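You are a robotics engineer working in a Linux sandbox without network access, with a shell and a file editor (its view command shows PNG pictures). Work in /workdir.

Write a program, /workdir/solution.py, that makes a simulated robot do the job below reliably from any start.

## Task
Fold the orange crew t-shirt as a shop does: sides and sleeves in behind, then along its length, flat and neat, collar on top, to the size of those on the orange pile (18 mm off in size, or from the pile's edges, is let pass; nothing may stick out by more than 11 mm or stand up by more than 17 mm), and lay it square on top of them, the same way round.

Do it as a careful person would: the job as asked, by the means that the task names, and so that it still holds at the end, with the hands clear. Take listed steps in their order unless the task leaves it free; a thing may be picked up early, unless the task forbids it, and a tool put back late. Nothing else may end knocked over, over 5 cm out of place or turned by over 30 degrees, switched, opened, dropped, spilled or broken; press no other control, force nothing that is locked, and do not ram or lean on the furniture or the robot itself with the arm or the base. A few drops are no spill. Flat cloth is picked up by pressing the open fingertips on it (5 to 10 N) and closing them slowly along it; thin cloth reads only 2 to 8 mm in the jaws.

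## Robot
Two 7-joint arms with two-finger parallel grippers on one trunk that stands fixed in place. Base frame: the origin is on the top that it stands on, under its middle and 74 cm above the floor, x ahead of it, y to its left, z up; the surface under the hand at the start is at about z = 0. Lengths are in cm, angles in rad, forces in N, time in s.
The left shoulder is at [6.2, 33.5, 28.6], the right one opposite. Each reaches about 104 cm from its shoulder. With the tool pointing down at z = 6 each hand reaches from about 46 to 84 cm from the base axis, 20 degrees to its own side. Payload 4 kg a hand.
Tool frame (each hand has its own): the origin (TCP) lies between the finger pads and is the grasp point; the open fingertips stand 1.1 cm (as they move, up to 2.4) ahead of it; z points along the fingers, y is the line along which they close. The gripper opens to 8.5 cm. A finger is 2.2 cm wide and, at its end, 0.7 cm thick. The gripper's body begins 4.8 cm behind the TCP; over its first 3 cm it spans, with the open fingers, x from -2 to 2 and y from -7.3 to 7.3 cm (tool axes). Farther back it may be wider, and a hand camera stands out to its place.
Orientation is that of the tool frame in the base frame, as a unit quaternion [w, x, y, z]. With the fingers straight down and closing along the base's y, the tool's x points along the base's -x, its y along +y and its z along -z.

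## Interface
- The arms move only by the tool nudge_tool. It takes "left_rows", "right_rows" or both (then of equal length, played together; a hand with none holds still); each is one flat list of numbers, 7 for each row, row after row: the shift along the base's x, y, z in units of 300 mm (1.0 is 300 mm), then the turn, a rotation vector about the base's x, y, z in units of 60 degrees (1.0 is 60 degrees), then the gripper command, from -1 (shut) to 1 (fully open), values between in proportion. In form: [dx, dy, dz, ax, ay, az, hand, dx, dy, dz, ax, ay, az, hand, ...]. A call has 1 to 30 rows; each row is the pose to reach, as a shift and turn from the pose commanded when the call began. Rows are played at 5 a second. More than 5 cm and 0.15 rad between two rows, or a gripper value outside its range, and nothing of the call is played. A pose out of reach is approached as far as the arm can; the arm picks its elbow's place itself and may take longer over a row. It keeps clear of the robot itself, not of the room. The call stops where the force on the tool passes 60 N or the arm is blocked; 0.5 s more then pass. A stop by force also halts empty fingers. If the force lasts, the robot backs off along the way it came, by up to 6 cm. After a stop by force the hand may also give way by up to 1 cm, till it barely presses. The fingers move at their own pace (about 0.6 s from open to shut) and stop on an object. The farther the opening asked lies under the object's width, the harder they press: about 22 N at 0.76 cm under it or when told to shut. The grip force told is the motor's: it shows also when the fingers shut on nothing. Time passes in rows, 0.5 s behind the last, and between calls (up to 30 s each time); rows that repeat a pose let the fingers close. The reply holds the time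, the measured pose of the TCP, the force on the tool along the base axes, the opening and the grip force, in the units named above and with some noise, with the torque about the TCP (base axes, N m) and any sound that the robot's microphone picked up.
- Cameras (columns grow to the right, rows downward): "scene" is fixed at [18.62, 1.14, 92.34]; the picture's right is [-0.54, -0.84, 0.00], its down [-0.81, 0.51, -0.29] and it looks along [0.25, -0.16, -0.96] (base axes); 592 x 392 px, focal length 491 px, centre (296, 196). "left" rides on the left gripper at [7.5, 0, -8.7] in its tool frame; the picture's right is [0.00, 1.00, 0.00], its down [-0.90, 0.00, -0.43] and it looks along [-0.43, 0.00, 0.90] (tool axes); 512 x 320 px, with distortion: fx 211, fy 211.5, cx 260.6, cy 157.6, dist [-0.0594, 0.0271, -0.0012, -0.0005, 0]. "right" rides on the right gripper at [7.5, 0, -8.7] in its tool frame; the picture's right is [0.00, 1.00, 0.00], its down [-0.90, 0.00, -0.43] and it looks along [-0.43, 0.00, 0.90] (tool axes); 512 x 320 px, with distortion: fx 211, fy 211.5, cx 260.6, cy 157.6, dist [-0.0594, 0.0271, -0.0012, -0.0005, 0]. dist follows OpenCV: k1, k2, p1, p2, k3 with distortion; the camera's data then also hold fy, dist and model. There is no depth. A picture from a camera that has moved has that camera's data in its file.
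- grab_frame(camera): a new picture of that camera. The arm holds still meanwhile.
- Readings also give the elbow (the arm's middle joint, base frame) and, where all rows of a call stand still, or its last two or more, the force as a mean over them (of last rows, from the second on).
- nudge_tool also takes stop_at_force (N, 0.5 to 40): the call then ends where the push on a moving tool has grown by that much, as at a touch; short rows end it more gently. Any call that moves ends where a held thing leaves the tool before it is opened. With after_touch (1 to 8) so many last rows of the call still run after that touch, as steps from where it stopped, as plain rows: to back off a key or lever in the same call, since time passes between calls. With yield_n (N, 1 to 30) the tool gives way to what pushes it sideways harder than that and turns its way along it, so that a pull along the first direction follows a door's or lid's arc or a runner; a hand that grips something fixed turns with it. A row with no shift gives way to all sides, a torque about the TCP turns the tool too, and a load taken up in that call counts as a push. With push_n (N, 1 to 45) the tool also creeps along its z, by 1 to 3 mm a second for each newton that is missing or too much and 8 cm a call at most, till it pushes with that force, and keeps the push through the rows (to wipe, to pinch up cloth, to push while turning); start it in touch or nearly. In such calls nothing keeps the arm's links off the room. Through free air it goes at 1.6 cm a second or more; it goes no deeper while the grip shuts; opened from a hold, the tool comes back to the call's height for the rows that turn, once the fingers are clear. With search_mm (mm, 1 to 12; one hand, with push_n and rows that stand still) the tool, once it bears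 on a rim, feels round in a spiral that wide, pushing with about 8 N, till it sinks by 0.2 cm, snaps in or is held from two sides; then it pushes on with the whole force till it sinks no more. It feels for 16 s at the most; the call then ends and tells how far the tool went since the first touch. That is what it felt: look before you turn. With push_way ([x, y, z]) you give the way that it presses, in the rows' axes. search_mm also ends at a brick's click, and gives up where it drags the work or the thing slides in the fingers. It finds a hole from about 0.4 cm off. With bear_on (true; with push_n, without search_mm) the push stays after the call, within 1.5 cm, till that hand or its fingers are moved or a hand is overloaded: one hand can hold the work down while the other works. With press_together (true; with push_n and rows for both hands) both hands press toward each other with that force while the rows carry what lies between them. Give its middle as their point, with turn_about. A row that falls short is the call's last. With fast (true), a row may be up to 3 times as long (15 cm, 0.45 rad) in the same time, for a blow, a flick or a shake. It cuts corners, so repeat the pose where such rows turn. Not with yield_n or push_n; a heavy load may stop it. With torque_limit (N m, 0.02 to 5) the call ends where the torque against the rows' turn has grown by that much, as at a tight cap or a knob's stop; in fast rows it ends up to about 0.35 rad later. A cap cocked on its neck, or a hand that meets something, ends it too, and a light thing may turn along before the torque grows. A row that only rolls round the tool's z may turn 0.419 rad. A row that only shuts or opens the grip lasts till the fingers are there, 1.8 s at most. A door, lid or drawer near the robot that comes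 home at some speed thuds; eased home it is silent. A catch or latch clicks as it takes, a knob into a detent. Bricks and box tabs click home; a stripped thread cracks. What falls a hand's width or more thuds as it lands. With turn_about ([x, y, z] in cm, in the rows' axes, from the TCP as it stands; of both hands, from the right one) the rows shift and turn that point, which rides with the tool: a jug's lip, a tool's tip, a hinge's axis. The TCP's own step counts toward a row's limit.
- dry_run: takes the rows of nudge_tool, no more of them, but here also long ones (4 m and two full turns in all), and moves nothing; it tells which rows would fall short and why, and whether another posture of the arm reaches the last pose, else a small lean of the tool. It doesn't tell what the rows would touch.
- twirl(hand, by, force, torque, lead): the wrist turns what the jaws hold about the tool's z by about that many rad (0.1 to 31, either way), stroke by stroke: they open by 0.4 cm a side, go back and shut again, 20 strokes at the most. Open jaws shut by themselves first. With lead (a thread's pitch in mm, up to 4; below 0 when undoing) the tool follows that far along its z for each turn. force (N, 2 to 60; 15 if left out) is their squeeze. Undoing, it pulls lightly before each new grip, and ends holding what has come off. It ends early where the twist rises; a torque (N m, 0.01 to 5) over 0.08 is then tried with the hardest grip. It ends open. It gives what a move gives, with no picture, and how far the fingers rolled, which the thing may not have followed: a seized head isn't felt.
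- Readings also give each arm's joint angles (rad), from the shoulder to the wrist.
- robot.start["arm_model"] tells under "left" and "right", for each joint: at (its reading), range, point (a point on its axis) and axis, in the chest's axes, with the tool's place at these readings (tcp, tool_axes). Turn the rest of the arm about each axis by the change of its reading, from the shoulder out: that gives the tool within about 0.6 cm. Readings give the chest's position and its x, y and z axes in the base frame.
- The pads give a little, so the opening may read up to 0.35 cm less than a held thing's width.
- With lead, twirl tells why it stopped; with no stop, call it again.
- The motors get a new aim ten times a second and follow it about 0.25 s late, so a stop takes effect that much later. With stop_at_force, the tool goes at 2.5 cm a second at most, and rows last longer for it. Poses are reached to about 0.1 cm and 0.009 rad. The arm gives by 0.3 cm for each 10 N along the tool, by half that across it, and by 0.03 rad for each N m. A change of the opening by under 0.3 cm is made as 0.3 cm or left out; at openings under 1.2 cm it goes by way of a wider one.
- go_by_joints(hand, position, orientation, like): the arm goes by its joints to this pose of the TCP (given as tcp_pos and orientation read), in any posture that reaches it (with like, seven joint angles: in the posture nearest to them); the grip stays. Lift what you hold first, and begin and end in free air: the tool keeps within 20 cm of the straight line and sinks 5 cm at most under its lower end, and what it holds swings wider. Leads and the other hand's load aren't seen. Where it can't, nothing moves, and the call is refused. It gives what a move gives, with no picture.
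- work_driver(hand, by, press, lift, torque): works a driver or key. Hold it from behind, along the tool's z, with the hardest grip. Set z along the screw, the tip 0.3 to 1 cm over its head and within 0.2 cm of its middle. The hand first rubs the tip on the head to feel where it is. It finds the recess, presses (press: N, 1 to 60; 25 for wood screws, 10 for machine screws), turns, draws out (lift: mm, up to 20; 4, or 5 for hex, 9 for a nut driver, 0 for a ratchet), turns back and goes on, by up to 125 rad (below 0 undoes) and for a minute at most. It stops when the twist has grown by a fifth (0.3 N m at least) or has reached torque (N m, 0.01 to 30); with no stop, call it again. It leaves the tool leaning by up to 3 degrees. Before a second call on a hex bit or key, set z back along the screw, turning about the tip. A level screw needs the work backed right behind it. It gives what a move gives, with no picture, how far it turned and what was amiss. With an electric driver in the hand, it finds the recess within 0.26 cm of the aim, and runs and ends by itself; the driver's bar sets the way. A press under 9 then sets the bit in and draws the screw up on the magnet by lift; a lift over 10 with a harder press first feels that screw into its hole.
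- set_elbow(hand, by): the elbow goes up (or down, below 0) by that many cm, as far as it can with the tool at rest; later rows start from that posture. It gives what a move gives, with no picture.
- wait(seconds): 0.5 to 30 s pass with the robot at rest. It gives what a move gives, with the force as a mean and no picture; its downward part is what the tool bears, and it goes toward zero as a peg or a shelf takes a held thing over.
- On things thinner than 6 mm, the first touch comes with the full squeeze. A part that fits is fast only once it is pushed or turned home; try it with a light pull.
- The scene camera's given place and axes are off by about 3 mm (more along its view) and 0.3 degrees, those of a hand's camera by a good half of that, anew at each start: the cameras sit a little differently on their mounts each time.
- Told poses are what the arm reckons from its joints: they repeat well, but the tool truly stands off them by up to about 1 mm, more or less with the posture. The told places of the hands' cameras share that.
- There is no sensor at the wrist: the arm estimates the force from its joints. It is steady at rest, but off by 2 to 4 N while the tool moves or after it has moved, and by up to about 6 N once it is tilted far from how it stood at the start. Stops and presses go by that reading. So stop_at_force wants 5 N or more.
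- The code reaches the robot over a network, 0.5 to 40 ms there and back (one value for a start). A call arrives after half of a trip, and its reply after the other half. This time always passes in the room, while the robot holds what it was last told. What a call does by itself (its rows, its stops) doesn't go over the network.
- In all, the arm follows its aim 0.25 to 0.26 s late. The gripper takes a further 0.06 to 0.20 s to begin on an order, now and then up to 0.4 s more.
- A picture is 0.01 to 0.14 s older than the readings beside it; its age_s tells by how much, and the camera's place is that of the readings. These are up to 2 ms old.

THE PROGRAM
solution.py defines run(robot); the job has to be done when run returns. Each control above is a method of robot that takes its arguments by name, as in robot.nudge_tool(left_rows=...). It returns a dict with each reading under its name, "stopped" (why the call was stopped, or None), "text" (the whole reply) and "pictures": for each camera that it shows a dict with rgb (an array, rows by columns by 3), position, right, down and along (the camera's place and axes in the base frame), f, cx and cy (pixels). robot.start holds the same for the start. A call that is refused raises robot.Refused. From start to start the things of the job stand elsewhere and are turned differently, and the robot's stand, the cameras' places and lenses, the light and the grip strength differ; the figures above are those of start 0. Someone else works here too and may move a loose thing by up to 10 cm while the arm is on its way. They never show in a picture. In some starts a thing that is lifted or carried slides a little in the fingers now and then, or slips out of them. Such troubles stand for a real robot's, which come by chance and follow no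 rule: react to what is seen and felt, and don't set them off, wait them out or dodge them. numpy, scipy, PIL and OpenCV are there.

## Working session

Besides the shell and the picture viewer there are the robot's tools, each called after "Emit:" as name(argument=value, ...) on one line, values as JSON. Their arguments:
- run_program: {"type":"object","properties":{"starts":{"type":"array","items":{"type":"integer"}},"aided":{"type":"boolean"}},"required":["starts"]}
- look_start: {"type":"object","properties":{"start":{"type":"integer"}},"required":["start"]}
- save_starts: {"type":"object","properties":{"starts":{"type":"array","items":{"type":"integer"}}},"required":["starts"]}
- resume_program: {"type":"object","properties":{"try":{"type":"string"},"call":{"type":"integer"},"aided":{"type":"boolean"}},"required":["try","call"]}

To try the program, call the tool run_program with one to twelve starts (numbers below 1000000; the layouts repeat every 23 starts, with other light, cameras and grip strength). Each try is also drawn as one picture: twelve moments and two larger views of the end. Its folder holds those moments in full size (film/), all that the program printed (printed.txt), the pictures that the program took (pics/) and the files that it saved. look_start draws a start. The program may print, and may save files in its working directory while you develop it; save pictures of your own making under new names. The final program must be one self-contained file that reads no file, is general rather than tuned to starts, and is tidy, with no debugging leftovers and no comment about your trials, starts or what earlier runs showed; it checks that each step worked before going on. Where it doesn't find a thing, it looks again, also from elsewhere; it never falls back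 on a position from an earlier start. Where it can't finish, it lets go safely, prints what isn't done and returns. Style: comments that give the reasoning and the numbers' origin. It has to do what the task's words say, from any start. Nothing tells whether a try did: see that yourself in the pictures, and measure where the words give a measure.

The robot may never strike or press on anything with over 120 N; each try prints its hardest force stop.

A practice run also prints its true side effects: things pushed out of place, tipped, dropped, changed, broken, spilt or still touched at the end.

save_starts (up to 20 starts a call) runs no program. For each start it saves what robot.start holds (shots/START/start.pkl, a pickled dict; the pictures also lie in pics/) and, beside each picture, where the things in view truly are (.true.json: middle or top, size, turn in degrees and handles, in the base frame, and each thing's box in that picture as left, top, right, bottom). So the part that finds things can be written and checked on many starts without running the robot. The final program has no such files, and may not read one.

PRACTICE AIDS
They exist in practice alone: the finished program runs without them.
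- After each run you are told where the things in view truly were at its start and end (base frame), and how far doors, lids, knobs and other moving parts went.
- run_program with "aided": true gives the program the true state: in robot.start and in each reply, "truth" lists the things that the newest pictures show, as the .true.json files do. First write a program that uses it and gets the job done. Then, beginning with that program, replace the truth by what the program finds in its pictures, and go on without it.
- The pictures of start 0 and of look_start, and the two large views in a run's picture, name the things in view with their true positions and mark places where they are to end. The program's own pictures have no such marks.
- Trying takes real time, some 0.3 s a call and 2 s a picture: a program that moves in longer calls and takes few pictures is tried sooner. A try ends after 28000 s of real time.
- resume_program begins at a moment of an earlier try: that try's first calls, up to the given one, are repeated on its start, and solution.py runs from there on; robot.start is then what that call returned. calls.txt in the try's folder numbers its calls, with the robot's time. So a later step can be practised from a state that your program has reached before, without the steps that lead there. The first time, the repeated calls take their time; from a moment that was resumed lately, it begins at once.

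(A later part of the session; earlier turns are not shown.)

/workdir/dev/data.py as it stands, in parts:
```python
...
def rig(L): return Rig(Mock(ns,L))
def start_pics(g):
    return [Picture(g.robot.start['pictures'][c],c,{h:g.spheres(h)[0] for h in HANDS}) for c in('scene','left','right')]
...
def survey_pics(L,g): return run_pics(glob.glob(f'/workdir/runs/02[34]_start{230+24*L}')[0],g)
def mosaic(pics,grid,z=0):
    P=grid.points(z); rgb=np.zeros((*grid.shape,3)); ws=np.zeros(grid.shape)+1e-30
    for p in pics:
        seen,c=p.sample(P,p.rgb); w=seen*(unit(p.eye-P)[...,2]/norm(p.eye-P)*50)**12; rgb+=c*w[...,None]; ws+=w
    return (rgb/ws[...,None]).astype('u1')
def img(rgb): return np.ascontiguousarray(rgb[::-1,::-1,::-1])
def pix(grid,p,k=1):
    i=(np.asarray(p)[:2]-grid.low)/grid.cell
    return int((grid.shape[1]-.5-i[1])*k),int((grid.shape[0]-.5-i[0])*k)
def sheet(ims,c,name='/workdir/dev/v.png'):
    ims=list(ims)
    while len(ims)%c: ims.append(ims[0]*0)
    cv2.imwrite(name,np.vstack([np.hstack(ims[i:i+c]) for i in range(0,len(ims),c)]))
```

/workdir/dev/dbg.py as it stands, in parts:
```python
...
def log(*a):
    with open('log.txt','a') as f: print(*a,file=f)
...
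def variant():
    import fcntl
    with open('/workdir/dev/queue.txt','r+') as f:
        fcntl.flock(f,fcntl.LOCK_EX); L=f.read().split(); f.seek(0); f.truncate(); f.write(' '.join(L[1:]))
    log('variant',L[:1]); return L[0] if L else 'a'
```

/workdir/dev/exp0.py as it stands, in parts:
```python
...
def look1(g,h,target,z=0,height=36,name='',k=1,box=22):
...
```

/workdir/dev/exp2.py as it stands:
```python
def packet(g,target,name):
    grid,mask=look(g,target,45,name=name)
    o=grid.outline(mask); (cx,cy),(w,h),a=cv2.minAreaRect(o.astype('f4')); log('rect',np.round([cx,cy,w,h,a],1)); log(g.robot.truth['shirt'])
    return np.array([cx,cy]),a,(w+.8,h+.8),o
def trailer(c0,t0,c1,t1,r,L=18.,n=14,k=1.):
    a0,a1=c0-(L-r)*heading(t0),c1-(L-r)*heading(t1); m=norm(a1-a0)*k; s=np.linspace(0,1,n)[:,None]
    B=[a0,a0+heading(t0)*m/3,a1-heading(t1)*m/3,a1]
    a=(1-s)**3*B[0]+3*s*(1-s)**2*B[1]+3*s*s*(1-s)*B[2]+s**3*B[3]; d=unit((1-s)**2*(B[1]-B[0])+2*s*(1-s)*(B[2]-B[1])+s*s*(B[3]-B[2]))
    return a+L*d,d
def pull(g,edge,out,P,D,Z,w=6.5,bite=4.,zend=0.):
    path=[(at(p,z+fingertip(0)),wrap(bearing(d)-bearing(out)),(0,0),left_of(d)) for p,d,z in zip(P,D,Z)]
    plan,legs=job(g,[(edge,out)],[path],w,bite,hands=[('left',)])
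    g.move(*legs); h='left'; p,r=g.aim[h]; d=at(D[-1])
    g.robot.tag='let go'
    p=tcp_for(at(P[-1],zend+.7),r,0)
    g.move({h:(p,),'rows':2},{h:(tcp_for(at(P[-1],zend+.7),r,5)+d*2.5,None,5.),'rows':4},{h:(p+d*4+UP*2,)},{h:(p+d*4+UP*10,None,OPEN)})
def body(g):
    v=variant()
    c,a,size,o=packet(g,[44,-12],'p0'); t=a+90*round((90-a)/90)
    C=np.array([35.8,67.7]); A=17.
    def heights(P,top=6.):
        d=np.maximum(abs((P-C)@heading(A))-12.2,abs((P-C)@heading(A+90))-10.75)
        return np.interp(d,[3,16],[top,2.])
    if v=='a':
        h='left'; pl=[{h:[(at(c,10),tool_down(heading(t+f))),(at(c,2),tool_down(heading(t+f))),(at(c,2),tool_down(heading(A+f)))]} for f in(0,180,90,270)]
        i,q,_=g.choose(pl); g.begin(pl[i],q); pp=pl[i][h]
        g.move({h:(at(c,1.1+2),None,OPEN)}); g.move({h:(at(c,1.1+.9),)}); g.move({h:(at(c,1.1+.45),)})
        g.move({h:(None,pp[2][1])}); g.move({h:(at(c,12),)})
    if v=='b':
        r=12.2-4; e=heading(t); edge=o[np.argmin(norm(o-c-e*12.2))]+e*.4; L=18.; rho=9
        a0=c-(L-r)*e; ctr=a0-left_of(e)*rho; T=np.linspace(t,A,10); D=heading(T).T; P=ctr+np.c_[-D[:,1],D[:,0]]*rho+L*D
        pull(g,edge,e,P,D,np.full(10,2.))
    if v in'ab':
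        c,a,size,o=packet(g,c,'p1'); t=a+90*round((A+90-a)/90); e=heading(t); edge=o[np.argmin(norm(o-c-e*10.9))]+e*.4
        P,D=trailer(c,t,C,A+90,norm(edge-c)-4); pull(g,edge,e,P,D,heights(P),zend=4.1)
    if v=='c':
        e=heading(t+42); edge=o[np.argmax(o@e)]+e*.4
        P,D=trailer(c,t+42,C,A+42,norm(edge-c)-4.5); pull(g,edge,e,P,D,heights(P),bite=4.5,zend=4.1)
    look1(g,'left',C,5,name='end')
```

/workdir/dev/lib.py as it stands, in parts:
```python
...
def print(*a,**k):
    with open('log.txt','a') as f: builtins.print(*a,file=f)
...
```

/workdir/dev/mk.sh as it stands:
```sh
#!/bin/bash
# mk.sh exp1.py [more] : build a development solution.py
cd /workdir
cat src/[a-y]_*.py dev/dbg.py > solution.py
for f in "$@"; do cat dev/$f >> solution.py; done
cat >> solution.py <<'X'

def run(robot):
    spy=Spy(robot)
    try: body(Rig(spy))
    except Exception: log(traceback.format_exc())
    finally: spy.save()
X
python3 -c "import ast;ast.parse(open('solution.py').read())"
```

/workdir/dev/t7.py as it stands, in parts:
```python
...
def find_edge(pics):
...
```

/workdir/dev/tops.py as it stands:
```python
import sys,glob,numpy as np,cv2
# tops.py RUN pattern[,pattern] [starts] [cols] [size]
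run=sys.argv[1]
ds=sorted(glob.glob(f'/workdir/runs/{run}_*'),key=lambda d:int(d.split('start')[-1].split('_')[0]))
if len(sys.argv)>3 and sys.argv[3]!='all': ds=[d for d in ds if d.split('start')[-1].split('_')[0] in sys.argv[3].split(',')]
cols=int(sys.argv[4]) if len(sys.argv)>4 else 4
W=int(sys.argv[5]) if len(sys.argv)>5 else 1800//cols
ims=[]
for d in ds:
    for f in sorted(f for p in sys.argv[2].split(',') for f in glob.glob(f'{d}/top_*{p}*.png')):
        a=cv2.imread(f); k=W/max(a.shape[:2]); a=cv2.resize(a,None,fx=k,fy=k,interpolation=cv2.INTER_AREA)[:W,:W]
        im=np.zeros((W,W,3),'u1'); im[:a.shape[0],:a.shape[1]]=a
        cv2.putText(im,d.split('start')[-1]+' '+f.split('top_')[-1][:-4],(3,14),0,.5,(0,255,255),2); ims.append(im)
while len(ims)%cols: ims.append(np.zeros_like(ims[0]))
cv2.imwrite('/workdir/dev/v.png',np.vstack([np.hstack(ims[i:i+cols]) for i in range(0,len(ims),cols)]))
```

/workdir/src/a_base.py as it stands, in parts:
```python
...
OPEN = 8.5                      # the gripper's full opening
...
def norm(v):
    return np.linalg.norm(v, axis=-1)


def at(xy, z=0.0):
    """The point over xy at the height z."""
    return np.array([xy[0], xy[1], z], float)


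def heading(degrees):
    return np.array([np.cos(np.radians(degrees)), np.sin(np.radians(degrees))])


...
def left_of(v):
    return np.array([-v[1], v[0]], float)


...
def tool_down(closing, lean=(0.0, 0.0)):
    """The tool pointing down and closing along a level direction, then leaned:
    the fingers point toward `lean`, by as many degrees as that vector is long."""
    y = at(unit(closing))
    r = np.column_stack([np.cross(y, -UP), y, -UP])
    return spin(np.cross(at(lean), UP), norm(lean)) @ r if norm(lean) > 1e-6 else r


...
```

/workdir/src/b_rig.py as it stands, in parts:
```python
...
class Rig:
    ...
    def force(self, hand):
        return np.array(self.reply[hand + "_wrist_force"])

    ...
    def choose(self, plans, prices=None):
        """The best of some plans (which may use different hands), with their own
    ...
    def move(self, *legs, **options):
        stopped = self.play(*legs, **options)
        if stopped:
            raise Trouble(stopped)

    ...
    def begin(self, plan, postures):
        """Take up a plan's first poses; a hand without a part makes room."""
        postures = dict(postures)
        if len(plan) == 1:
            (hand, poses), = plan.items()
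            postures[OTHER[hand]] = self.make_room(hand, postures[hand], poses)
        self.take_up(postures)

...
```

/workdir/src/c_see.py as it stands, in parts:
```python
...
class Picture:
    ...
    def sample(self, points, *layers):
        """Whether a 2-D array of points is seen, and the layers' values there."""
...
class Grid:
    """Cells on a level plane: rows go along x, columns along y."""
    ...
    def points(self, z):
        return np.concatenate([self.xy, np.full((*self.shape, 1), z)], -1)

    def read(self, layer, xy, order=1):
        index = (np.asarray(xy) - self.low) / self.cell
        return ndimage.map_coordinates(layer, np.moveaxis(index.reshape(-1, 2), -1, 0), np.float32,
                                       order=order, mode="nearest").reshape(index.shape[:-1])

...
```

```bash
cd /workdir && for d in runs/02[5-7]*; do echo $d; grep -E "rect|shirt|plan|Error|Trouble|END" $d/log.txt | cut -c1-330; done; python3 dev/tops.py '02[5-7]' _ all 3 560
```

```text
runs/025_start60
rect [ 45.3 -13.6  24.6  22.5  87.5]
{'name': 'orange crew t-shirt', 'centre': [44.8, -12.2, 1.2], 'corners': [[56.1, -25.7, 0.3], [55.4, -2.5, 1.7], [35.1, -1.7, 1.0], [34.9, -25.2, 0.5]], 'top_z': 4.5, 'own_corners': [[36.2, -24.9, 1.9], [49.2, -24.5, 1.7], [39.0, -14.1, 1.9], [44.5, -10.5, 1.2]], 'lies_open': 0.3, 'neck': [46.9, -22.1, 0.7]}
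rect [ 45.9 -14.4  24.6  22.1  38.7]
{'name': 'orange crew t-shirt', 'centre': [46.6, -13.3, 1.2], 'corners': [[60.7, -15.1, 1.6], [48.4, 0.8, 1.0], [30.4, -13.3, 0.3], [43.9, -30.5, 0.2]], 'top_z': 4.3, 'own_corners': [[31.4, -15.4, 2.0], [39.4, -24.2, 1.0], [41.5, -10.1, 2.0], [47.6, -12.0, 1.1]], 'lies_open': 0.3, 'neck': [39.1, -19.9, 0.6]}
plan ('left',) 0.0
shirt {'name': 'orange crew t-shirt', 'centre': [37.1, 67.6, 5.2], 'corners': [[49.4, 60.5, 4.6], [43.6, 79.4, 5.5], [23.4, 68.8, 5.9], [29.3, 53.0, 1.2]], 'top_z': 9.6, 'own_corners': [[24.1, 68.7, 4.3], [26.9, 59.6, 5.1], [33.0, 72.9, 5.5], [37.6, 68.5, 5.5]], 'lies_open': 0.27, 'neck': [27.6, 63.6, 4.8]}
pile {'name': 'folded orange t-shirt', 'centre': [34.7, 69.9, 3.1], 'size': [21.5, 24.4, 2.1], 'yaw': 112.0, 'tilt': 0, 'foot_top_z': [2.1, 4.1]}
END real 164 sim 316.8
runs/026_start60
rect [ 45.3 -13.6  24.6  22.5  87.6]
{'name': 'orange crew t-shirt', 'centre': [44.8, -12.2, 1.2], 'corners': [[56.1, -25.7, 0.3], [55.4, -2.5, 1.7], [35.1, -1.7, 1.0], [34.9, -25.2, 0.5]], 'top_z': 4.5, 'own_corners': [[36.2, -24.9, 1.9], [49.2, -24.5, 1.7], [39.0, -14.1, 1.9], [44.5, -10.5, 1.2]], 'lies_open': 0.3, 'neck': [46.9, -22.1, 0.7]}
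plan ('left',) 0.0
ValueError: attempt to get argmax of an empty sequence
END real 63 sim 291.7
runs/027_start60
rect [ 45.2 -13.5  24.6  22.5  87. ]
{'name': 'orange crew t-shirt', 'centre': [44.8, -12.2, 1.2], 'corners': [[56.1, -25.7, 0.3], [55.4, -2.5, 1.7], [35.1, -1.7, 1.0], [34.9, -25.2, 0.5]], 'top_z': 4.5, 'own_corners': [[36.2, -24.9, 1.9], [49.2, -24.5, 1.7], [39.0, -14.1, 1.9], [44.5, -10.5, 1.2]], 'lies_open': 0.3, 'neck': [46.9, -22.1, 0.7]}
plan ('left',) 0.0
shirt {'name': 'orange crew t-shirt', 'centre': [35.0, 67.1, 5.1], 'corners': [[46.8, 59.5, 4.7], [42.7, 79.2, 6.1], [19.9, 72.5, 2.7], [25.2, 52.9, 1.0]], 'top_z': 8.3, 'own_corners': [[20.0, 70.1, 4.0], [23.7, 58.7, 3.2], [31.8, 72.3, 5.5], [36.1, 67.7, 5.5]], 'lies_open': 0.3, 'neck': [26.9, 63.4, 4.8]}
pile {'name': 'folded orange t-shirt', 'centre': [35.8, 67.8, 3.1], 'size': [21.5, 24.4, 2.1], 'yaw': 107.0, 'tilt': 0, 'foot_top_z': [2.1, 4.1]}
END real 93 sim 295.4
```

View /workdir/dev/v.png

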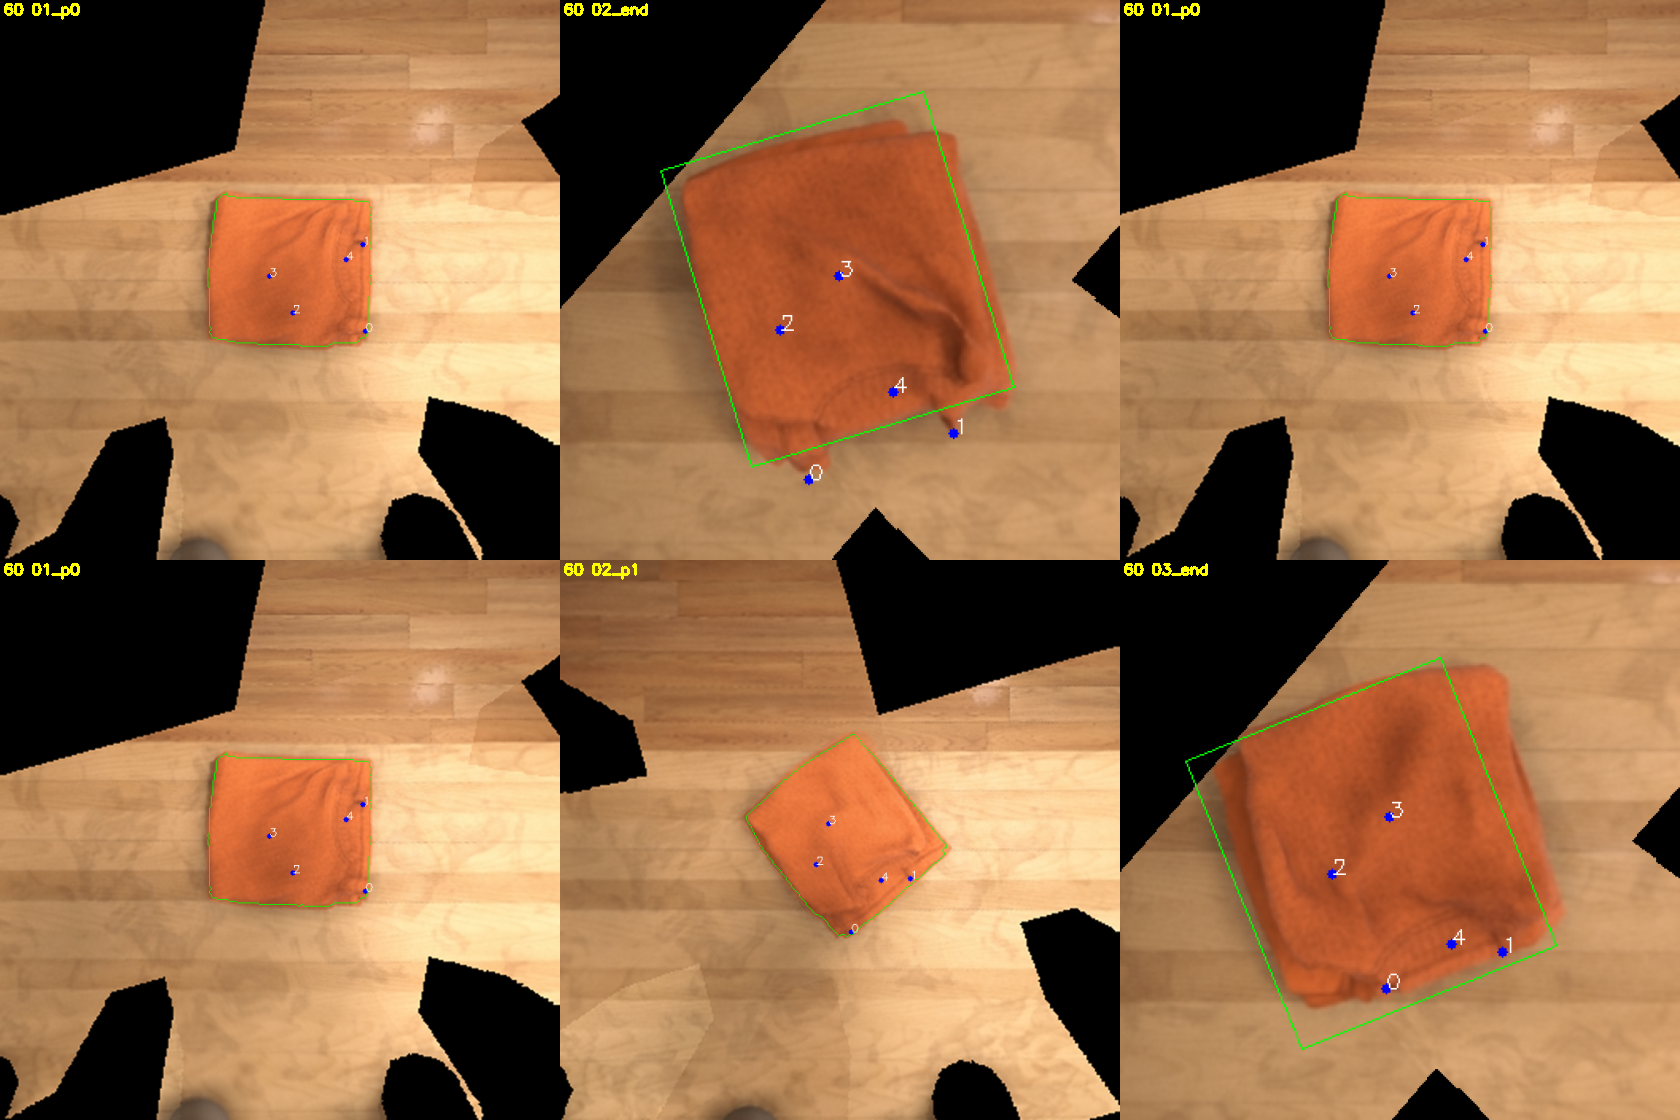

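```bash
cd /workdir/dev && cat > t8.py <<'E'
from data import *
ims=[]
for L in (0,2,4,9,14,15):
    g=rig(L); P=survey_pics(L,g)
    for p in P[6:8]:
        t=p.data['truth']['pile']; C=np.array(t['centre'][:2]); u=heading(t['yaw']-90)
        grid=Grid((-17,-17),(17,17),.09); G=grid.xy.copy(); grid.xy=C+G[...,:1]*u+G[...,1:]*left_of(u)
        im=img(mosaic([p],grid,4.)); cv2.rectangle(im,pix(grid,(12.2,10.75)),pix(grid,(-12.2,-10.75)),(0,255,0),1); cv2.circle(im,pix(grid,(0,0)),2,(255,0,0),-1)
        e=p.eye[:2]-C; cv2.putText(im,f'{L} eye {e@u:.0f},{e@left_of(u):.0f}',(5,20),0,.6,(255,255,255),2); ims.append(im)
sheet(ims,4)
E
python3 t8.py; grep -h -o "'name': 'folded[^}]*" /workdir/runs/027*/log.txt | head -2; python3 - <<'E'
import json
for L in (0,4,9,15,18,19,21):
    T=sum([json.load(open(f'/workdir/shots/{L}/pics/000_{c}.true.json'))['things'] for c in('scene','left','right')],[])
    print(L,{(tuple(t['centre']),t['yaw']) for t in T if 'folded' in t['name']})
E
```

```text
'name': 'folded orange t-shirt', 'centre': [35.8, 67.8, 3.1], 'size': [21.5, 24.4, 2.1], 'yaw': 107.0, 'tilt': 0, 'foot_top_z': [2.1, 4.1]
0 {((31.6, 28.5, 3.1), 113.0), ((30.8, 27.5, 1.0), 111.0)}
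4 {((46.7, 35.0, 3.1), 63.0), ((45.1, 34.7, 1.0), 61.0)}
9 {((51.9, 40.8, 3.1), 19.0), ((50.9, 41.2, 1.0), 16.0)}
15 {((53.5, 37.6, 1.0), 22.0), ((54.4, 37.1, 3.1), 24.0)}
18 set()
19 {((33.4, 38.4, 1.0), 65.0), ((34.4, 38.7, 3.1), 67.0)}
21 {((42.5, 28.6, 1.0), 16.0), ((43.6, 28.3, 3.1), 19.0)}
```

View /workdir/dev/v.png

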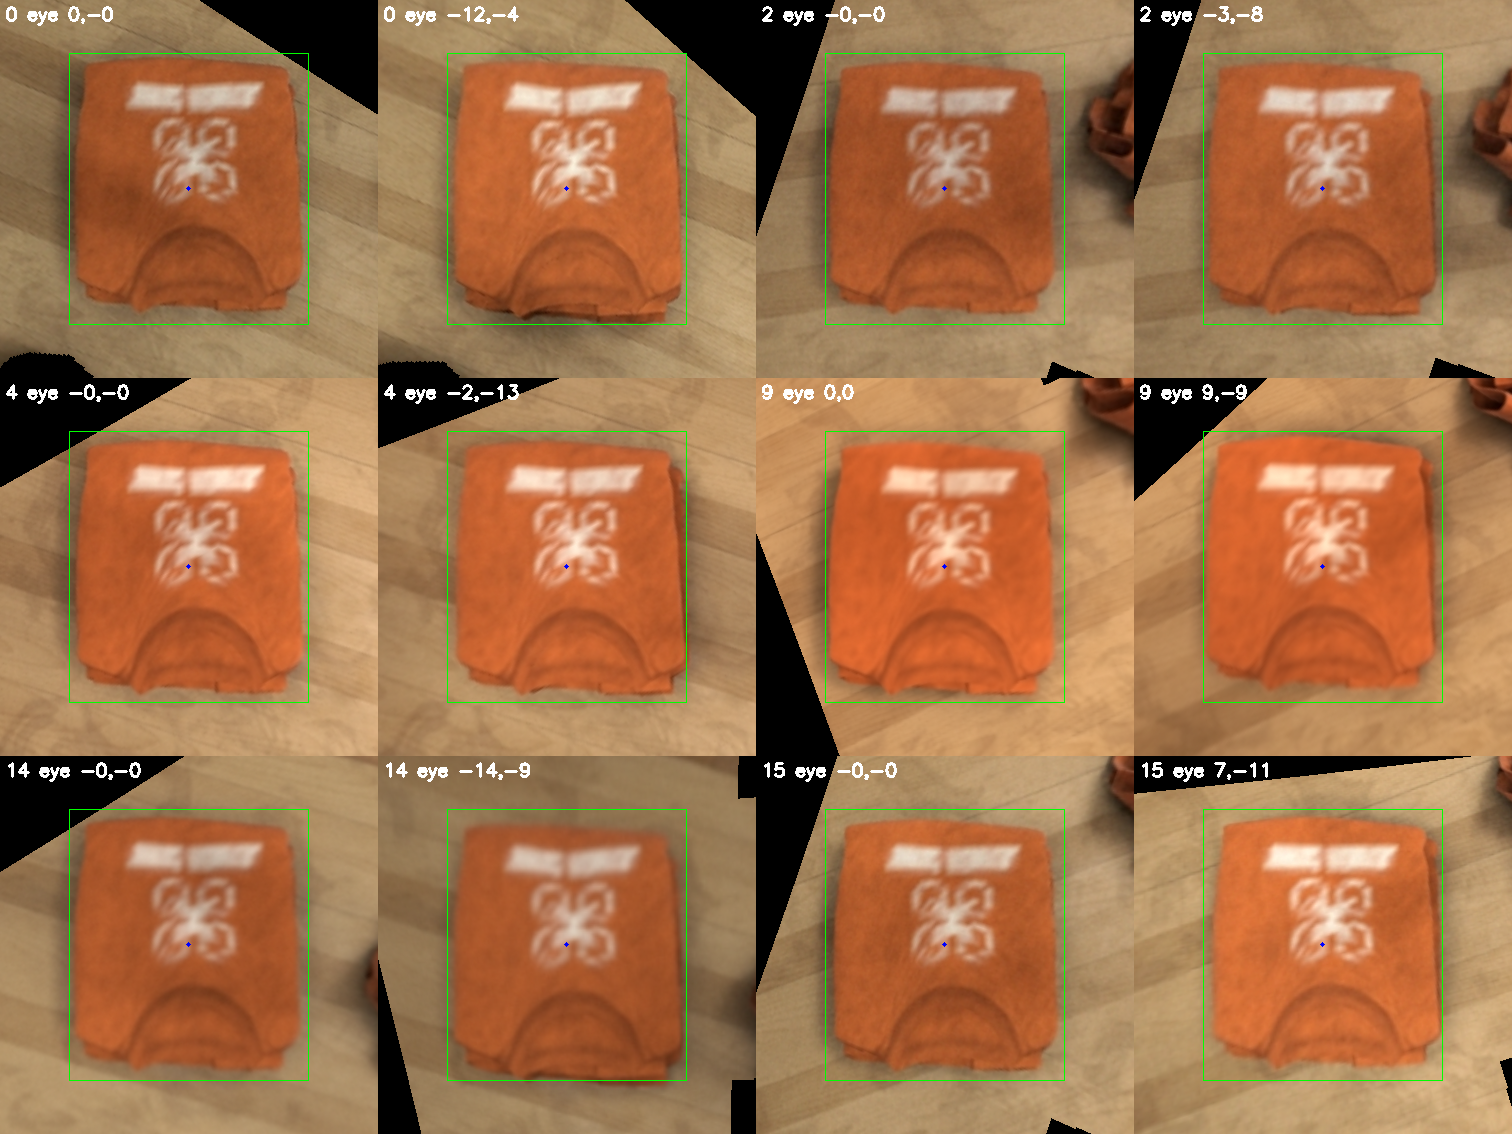

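```bash
cd /workdir/dev && cat > t9.py <<'E'
from data import *
from t7 import find_edge
from scipy import ndimage
np.set_printoptions(precision=2)
rows=[]
for L in range(23):
    g=rig(L); al=start_pics(g)+survey_pics(L,g)
    e,_=find_edge(al[:7]); n=heading(e[1]); grid=Grid((-20,-70),(100,100),.5); dep=e[2]-grid.xy@n
    for p in al:
        sm=cv2.GaussianBlur(p.rgb.astype('f4'),(0,0),.7)+4
        seen,c=p.sample(grid.points(0),sm); c=np.log(np.maximum(c,1)); f=np.stack([c[...,0]-c[...,1],c[...,0]-c[...,2],c[...,1]-c[...,2]],-1)
        tb=seen&(dep>3)&(dep<60)
        if tb.sum()<3000: continue
        m=np.median(f[tb],0); f=f-m
        cl=ndimage.binary_erosion(seen&(dep>0)&(f[...,0]>.22),iterations=3); wood=tb&~ndimage.binary_dilation(f[...,0]>.2,iterations=4)&(f[...,2]>-.15); fl=seen&(dep<-3)&(dep>-15)
        if cl.sum()<200 or fl.sum()<200: continue
        rows.append(np.r_[L,['scene','left','right'].index(p.camera),m,np.percentile(f[wood],[1,99],axis=0).T.ravel(),np.percentile(f[fl],[50,99],axis=0).T.ravel(),np.percentile(f[cl],[3,50],axis=0).T.ravel()])
R=np.array(rows); print(len(R)); names='L cam mRG mRB mGB wRG1 wRG99 wRB1 wRB99 wGB1 wGB99 fRG50 fRG99 fRB50 fRB99 fGB50 fGB99 cRG3 cRG50 cRB3 cRB50 cGB3 cGB50'.split()
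for i in range(2,len(names)): print(names[i],np.percentile(R[:,i],[0,5,50,95,100]))
E
python3 t9.py
```

```text
187
mRG [0.11 0.16 0.22 0.27 0.31]
mRB [0.37 0.46 0.56 0.65 0.74]
mGB [0.23 0.28 0.34 0.39 0.45]
wRG1 [-0.2  -0.1  -0.04 -0.02 -0.02]
wRG99 [0.01 0.03 0.05 0.06 0.07]
wRB1 [-0.26 -0.16 -0.1  -0.07 -0.06]
wRB99 [0.03 0.07 0.09 0.12 0.16]
wGB1 [-0.15 -0.08 -0.06 -0.05 -0.04]
wGB99 [0.03 0.04 0.05 0.07 0.1 ]
fRG50 [-0.13  0.03  0.07  0.1   0.11]
fRG99 [-0.11  0.1   0.14  0.17  0.18]
fRB50 [-0.34  0.01  0.11  0.17  0.21]
fRB99 [-0.31  0.14  0.22  0.28  0.4 ]
fGB50 [-0.23 -0.01  0.03  0.07  0.1 ]
fGB99 [-0.2   0.05  0.09  0.12  0.22]
cRG3 [0.28 0.31 0.37 0.41 0.45]
cRG50 [0.37 0.4  0.43 0.46 0.48]
cRB3 [0.27 0.35 0.46 0.56 0.76]
cRB50 [0.51 0.58 0.67 0.8  0.83]
cGB3 [-0.01  0.03  0.09  0.15  0.31]
cGB50 [0.13 0.18 0.24 0.34 0.36]
```

```bash
cd /workdir && python3 - <<'E'
s=open('dev/exp2.py').read()
s=s[:s.index('def body')]+'''
def press_move(g,c,yaw,base,shift,turn,force):
    h='left'; pl=[{h:[(at(c,base+10),tool_down(heading(yaw+f))),(at(c,base+2),tool_down(heading(yaw+f))),(at(c+shift,base+2),tool_down(heading(yaw+f+turn)))]} for f in(0,180)]
    i,q,_=g.choose(pl); g.begin(pl[i],q); pp=pl[i][h]; g.robot.tag='press'
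    g.move({h:(at(c,1.1+base+2.5),None,OPEN)}); f0=g.force(h)[2]; z=2.5
    while g.force(h)[2]-f0<force and z>.2:
        z-=.6 if z>1.5 else .3; g.move({h:(at(c,1.1+base+z),)})
    g.move({h:(at(c+shift,1.1+base+z),pp[2][1]),'step':.8}); g.move({h:(at(c+shift,base+10),)})
def body(g):
    v=variant(); C=np.array([35.8,67.7]); A=17.
    def heights(P,top=6.):
        d=np.maximum(abs((P-C)@heading(A))-12.2,abs((P-C)@heading(A+90))-10.75)
        return np.interp(d,[5,18],[top,2.])
    if v=='d':
        press_move(g,C-heading(A)*2,A+90,4.1,heading(A)*3,0,3); look1(g,'left',C,5,name='slide')
        press_move(g,C,A,4.1,np.zeros(2),-15,3); look1(g,'left',C,5,name='twist')
        press_move(g,C,A,4.1,heading(A+90)*3,0,6); look1(g,'left',C,5,name='slide2')
        return
    c,a,size,o=packet(g,[44,-12],'p0'); t=a+90*round((90-a)/90)
    if v=='e':
        press_move(g,c,t+90,0,np.array([-8,15.]),-60,4); c,a,size,o=packet(g,c+[-8,15],'p1'); t=a+90*round((45-a)/90)
        e=heading(t+138); edge=o[np.argmax(o@e)]+e*.4
        P,D=trailer(c,t+138,C,A+138,norm(edge-c)-5.5+2.7); pull(g,edge,e,P,D,heights(P,7),bite=5.5,w=8,zend=4.1)
    look1(g,'left',C,5,name='end')
'''
open('dev/exp2.py','w').write(s)
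E
dev/mk.sh exp0.py exp2.py && echo "d e" > dev/queue.txt; tail -3 runs/027*/calls.txt
```

```text
113 291.2 s nudge_tool
114 295.4 s go_by_joints
115 295.4 s grab_frame
```

Emit:
resume_program(try="027_start60", call=114, aided=true)

```text
start 60: the program ran to its end; ended at 344 s after 31 calls; force stops 0; side effects: none; picture: runs/028_start60/film.png
truly, at the start (base frame, cm): orange crew t-shirt middle [39.8, 39.5, 3.0], its own corners (two of the hem, then the upper outer ends) [[47.7, 38.4, 0.2], [40.6, 42.5, 0.5], [40.0, 48.2, 0.1], [46.3, 31.3, 0.1]], the middle of its top edge [29.7, 40.8, 0.9], 18% lying open; folded orange t-shirt middle [35.8, 67.7, 3.1], turned 107.0 degrees; folded orange t-shirt middle [34.8, 66.4, 1.0], turned 105.0 degrees
truly, at the end (base frame, cm): orange crew t-shirt middle [35.3, 68.1, 5.1], its own corners (two of the hem, then the upper outer ends) [[20.1, 70.0, 3.5], [23.8, 58.9, 3.7], [32.3, 73.4, 5.6], [36.4, 68.9, 5.5]], the middle of its top edge [27.2, 66.9, 5.6], 30% lying open; folded orange t-shirt middle [35.8, 67.8, 3.1], turned 107.0 degrees; folded orange t-shirt middle [34.8, 66.4, 1.0], turned 105.0 degrees
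```

Emit:
resume_program(try="018_start60", call=104, aided=true)

```text
start 60: the program ran to its end; ended at 298 s after 14 calls; force stops 0; side effects: none; picture: runs/029_start60/film.png
truly, at the start (base frame, cm): orange crew t-shirt middle [39.8, 39.5, 3.0], its own corners (two of the hem, then the upper outer ends) [[47.7, 38.4, 0.2], [40.6, 42.5, 0.5], [40.0, 48.2, 0.1], [46.3, 31.3, 0.1]], the middle of its top edge [29.7, 40.8, 0.9], 18% lying open; folded orange t-shirt middle [35.8, 67.7, 3.1], turned 107.0 degrees; folded orange t-shirt middle [34.8, 66.4, 1.0], turned 105.0 degrees
truly, at the end (base frame, cm): orange crew t-shirt middle [38.5, 1.9, 1.2], its own corners (two of the hem, then the upper outer ends) [[23.3, 2.1, 2.1], [30.3, -8.3, 1.7], [33.9, 5.9, 1.4], [39.8, 3.0, 1.3]], the middle of its top edge [31.0, -5.1, 0.6], 30% lying open
```

```bash
cd /workdir; for d in runs/02[89]*; do echo $d; grep -E "rect|^shirt|^pile|plan|Error|Trouble|END| press " $d/log.txt | grep -v go_by| cut -c1-200; done; python3 dev/tops.py '02[89]' _ all 3 500
```

```text
runs/028_start60
#2 nudge press t=304.4 real=2 l:[33.9, 67.0, 7.6] F[-1.6, 1.5, -0.7] o8.48 
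#3 nudge press t=305.1 real=4 l:[33.9, 67.1, 7.0] F[-0.3, 2.6, 0.9] o8.48 
#4 nudge press t=305.8 real=4 l:[33.9, 67.1, 6.5] F[-0.5, 2.5, 0.2] o8.53 
#5 nudge press t=306.5 real=4 l:[33.9, 67.1, 6.3] F[-0.3, 2.2, 1.3] o8.53 
#6 nudge press t=307.2 real=5 l:[33.9, 67.1, 6.1] F[-1.0, 2.6, 3.8] o8.53 
#7 nudge press t=308.5 real=10 l:[36.7, 68.0, 6.1] F[-2.5, 0.4, 4.0] o8.57 
#8 nudge press t=309.4 real=6 l:[36.7, 67.9, 14.1] F[-0.3, 0.8, -0.5] o8.48 
#10 pic[0] left press [[20.1, 70.0, 4.0], [23.7, 58.7, 3.2], [32.8, 72.5, 5.5], [36.6, 67.9, 5.4]] [28.2, 64.6, 4.7] 0.3 9.1
shirt {'name': 'orange crew t-shirt', 'centre': [35.6, 67.2, 5.1], 'corners': [[47.0, 59.0, 6.7], [43.3, 79.4, 5.7], [20.0, 72.4, 2.7], [25.2, 52.8, 1.0]], 'top_z': 9.1, 'own_corners': [[20.1, 70.0, 4
pile {'name': 'folded orange t-shirt', 'centre': [35.8, 67.8, 3.1], 'size': [21.5, 24.4, 2.1], 'yaw': 107.0, 'tilt': 0, 'foot_top_z': [2.1, 4.1]}
#12 nudge press t=322.2 real=2 l:[35.8, 67.7, 7.7] F[-0.1, 2.1, -1.3] o8.48 
#13 nudge press t=322.9 real=4 l:[35.8, 67.7, 7.1] F[-0.9, 1.7, -0.3] o8.48 
#14 nudge press t=323.6 real=4 l:[35.8, 67.6, 6.4] F[-0.6, 3.5, 0.1] o8.48 
#15 nudge press t=324.4 real=5 l:[35.8, 67.7, 6.3] F[-0.4, 2.4, 1.5] o8.53 
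#16 nudge press t=325.1 real=5 l:[35.8, 67.7, 6.0] F[-0.8, 1.5, 2.6] o8.53 
#17 nudge press t=325.9 real=6 l:[35.8, 67.8, 6.0] F[-0.1, 2.5, 0.2] o8.53 
#18 nudge press t=327.0 real=5 l:[35.8, 67.6, 14.1] F[-0.1, 2.0, -0.9] o8.48 
#20 pic[1] left press [[20.1, 70.0, 4.0], [23.7, 58.7, 3.2], [32.9, 72.5, 5.6], [36.6, 67.9, 5.5]] [27.8, 65.3, 4.7] 0.3 9.0
shirt {'name': 'orange crew t-shirt', 'centre': [35.5, 67.2, 5.1], 'corners': [[47.0, 58.9, 6.5], [43.3, 79.3, 5.9], [20.0, 72.5, 2.7], [25.2, 52.8, 1.0]], 'top_z': 9.0, 'own_corners': [[20.1, 70.0, 4
pile {'name': 'folded orange t-shirt', 'centre': [35.8, 67.8, 3.1], 'size': [21.5, 24.4, 2.1], 'yaw': 107.0, 'tilt': 0, 'foot_top_z': [2.1, 4.1]}
#22 nudge press t=334.7 real=2 l:[35.9, 67.7, 7.7] F[-0.5, 2.2, -0.1] o8.48 
#23 nudge press t=335.4 real=3 l:[35.8, 67.7, 7.1] F[-0.3, 2.5, 0.0] o8.48 
#24 nudge press t=336.1 real=4 l:[35.8, 67.7, 6.5] F[-0.5, 2.6, 0.5] o8.48 
#25 nudge press t=336.8 real=4 l:[35.8, 67.7, 6.3] F[-0.3, 2.5, 1.2] o8.48 
#26 nudge press t=337.5 real=4 l:[35.8, 67.8, 6.0] F[-0.9, 0.5, 2.2] o8.53 
#27 nudge press t=338.2 real=5 l:[35.9, 67.8, 5.9] F[-1.3, 1.5, 6.0] o8.57 
#28 nudge press t=339.5 real=12 l:[35.1, 70.4, 5.8] F[1.4, -1.8, 3.8] o8.57 
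#29 nudge press t=340.4 real=7 l:[34.9, 70.5, 14.1] F[0.1, 0.7, -1.6] o8.48 
#31 pic[2] left press [[20.1, 70.0, 3.5], [23.8, 58.9, 3.7], [32.3, 73.4, 5.6], [36.4, 68.9, 5.5]] [27.2, 66.9, 5.6] 0.3 8.6
shirt {'name': 'orange crew t-shirt', 'centre': [35.3, 68.1, 5.1], 'corners': [[47.1, 60.8, 5.0], [42.8, 80.5, 5.6], [20.2, 72.4, 1.9], [24.9, 53.4, 2.3]], 'top_z': 8.6, 'own_corners': [[20.1, 70.0, 3
pile {'name': 'folded orange t-shirt', 'centre': [35.8, 67.8, 3.1], 'size': [21.5, 24.4, 2.1], 'yaw': 107.0, 'tilt': 0, 'foot_top_z': [2.1, 4.1]}
END real 133 sim 343.9
runs/029_start60
rect [ 45.2 -13.6  24.6  22.5  87. ]
#7 nudge press t=288.5 real=3 l:[45.2, -13.7, 3.6] F[0.8, 1.7, 0.8] o8.53 
#8 nudge press t=289.2 real=5 l:[45.3, -13.6, 3.0] F[0.0, 1.6, -1.0] o8.53 
#9 nudge press t=289.9 real=4 l:[45.2, -13.7, 2.4] F[-0.1, 2.2, -0.1] o8.53 
#10 nudge press t=290.6 real=4 l:[45.3, -13.7, 2.2] F[0.7, 1.8, 2.2] o8.53 
#11 nudge press t=291.3 real=4 l:[45.3, -13.7, 2.0] F[0.0, 0.9, 2.8] o8.53 
#12 nudge press t=292.0 real=4 l:[45.3, -13.7, 1.9] F[-2.3, 2.1, 5.8] o8.57 
#13 nudge press t=296.9 real=30 l:[37.4, 1.1, 1.8] F[0.9, -1.6, 7.4] o8.63 
#14 nudge press t=297.9 real=5 l:[37.3, 1.4, 10.0] F[-0.2, 2.7, -0.7] o8.53 stopped in row 2 (left hand): the held thing left the tool; the commanded pose is now the measured one
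    raise Trouble(stopped)
<run_path>.Trouble: stopped in row 2 (left hand): the held thing left the tool; the commanded pose is now the measured one
END real 71 sim 297.9
```

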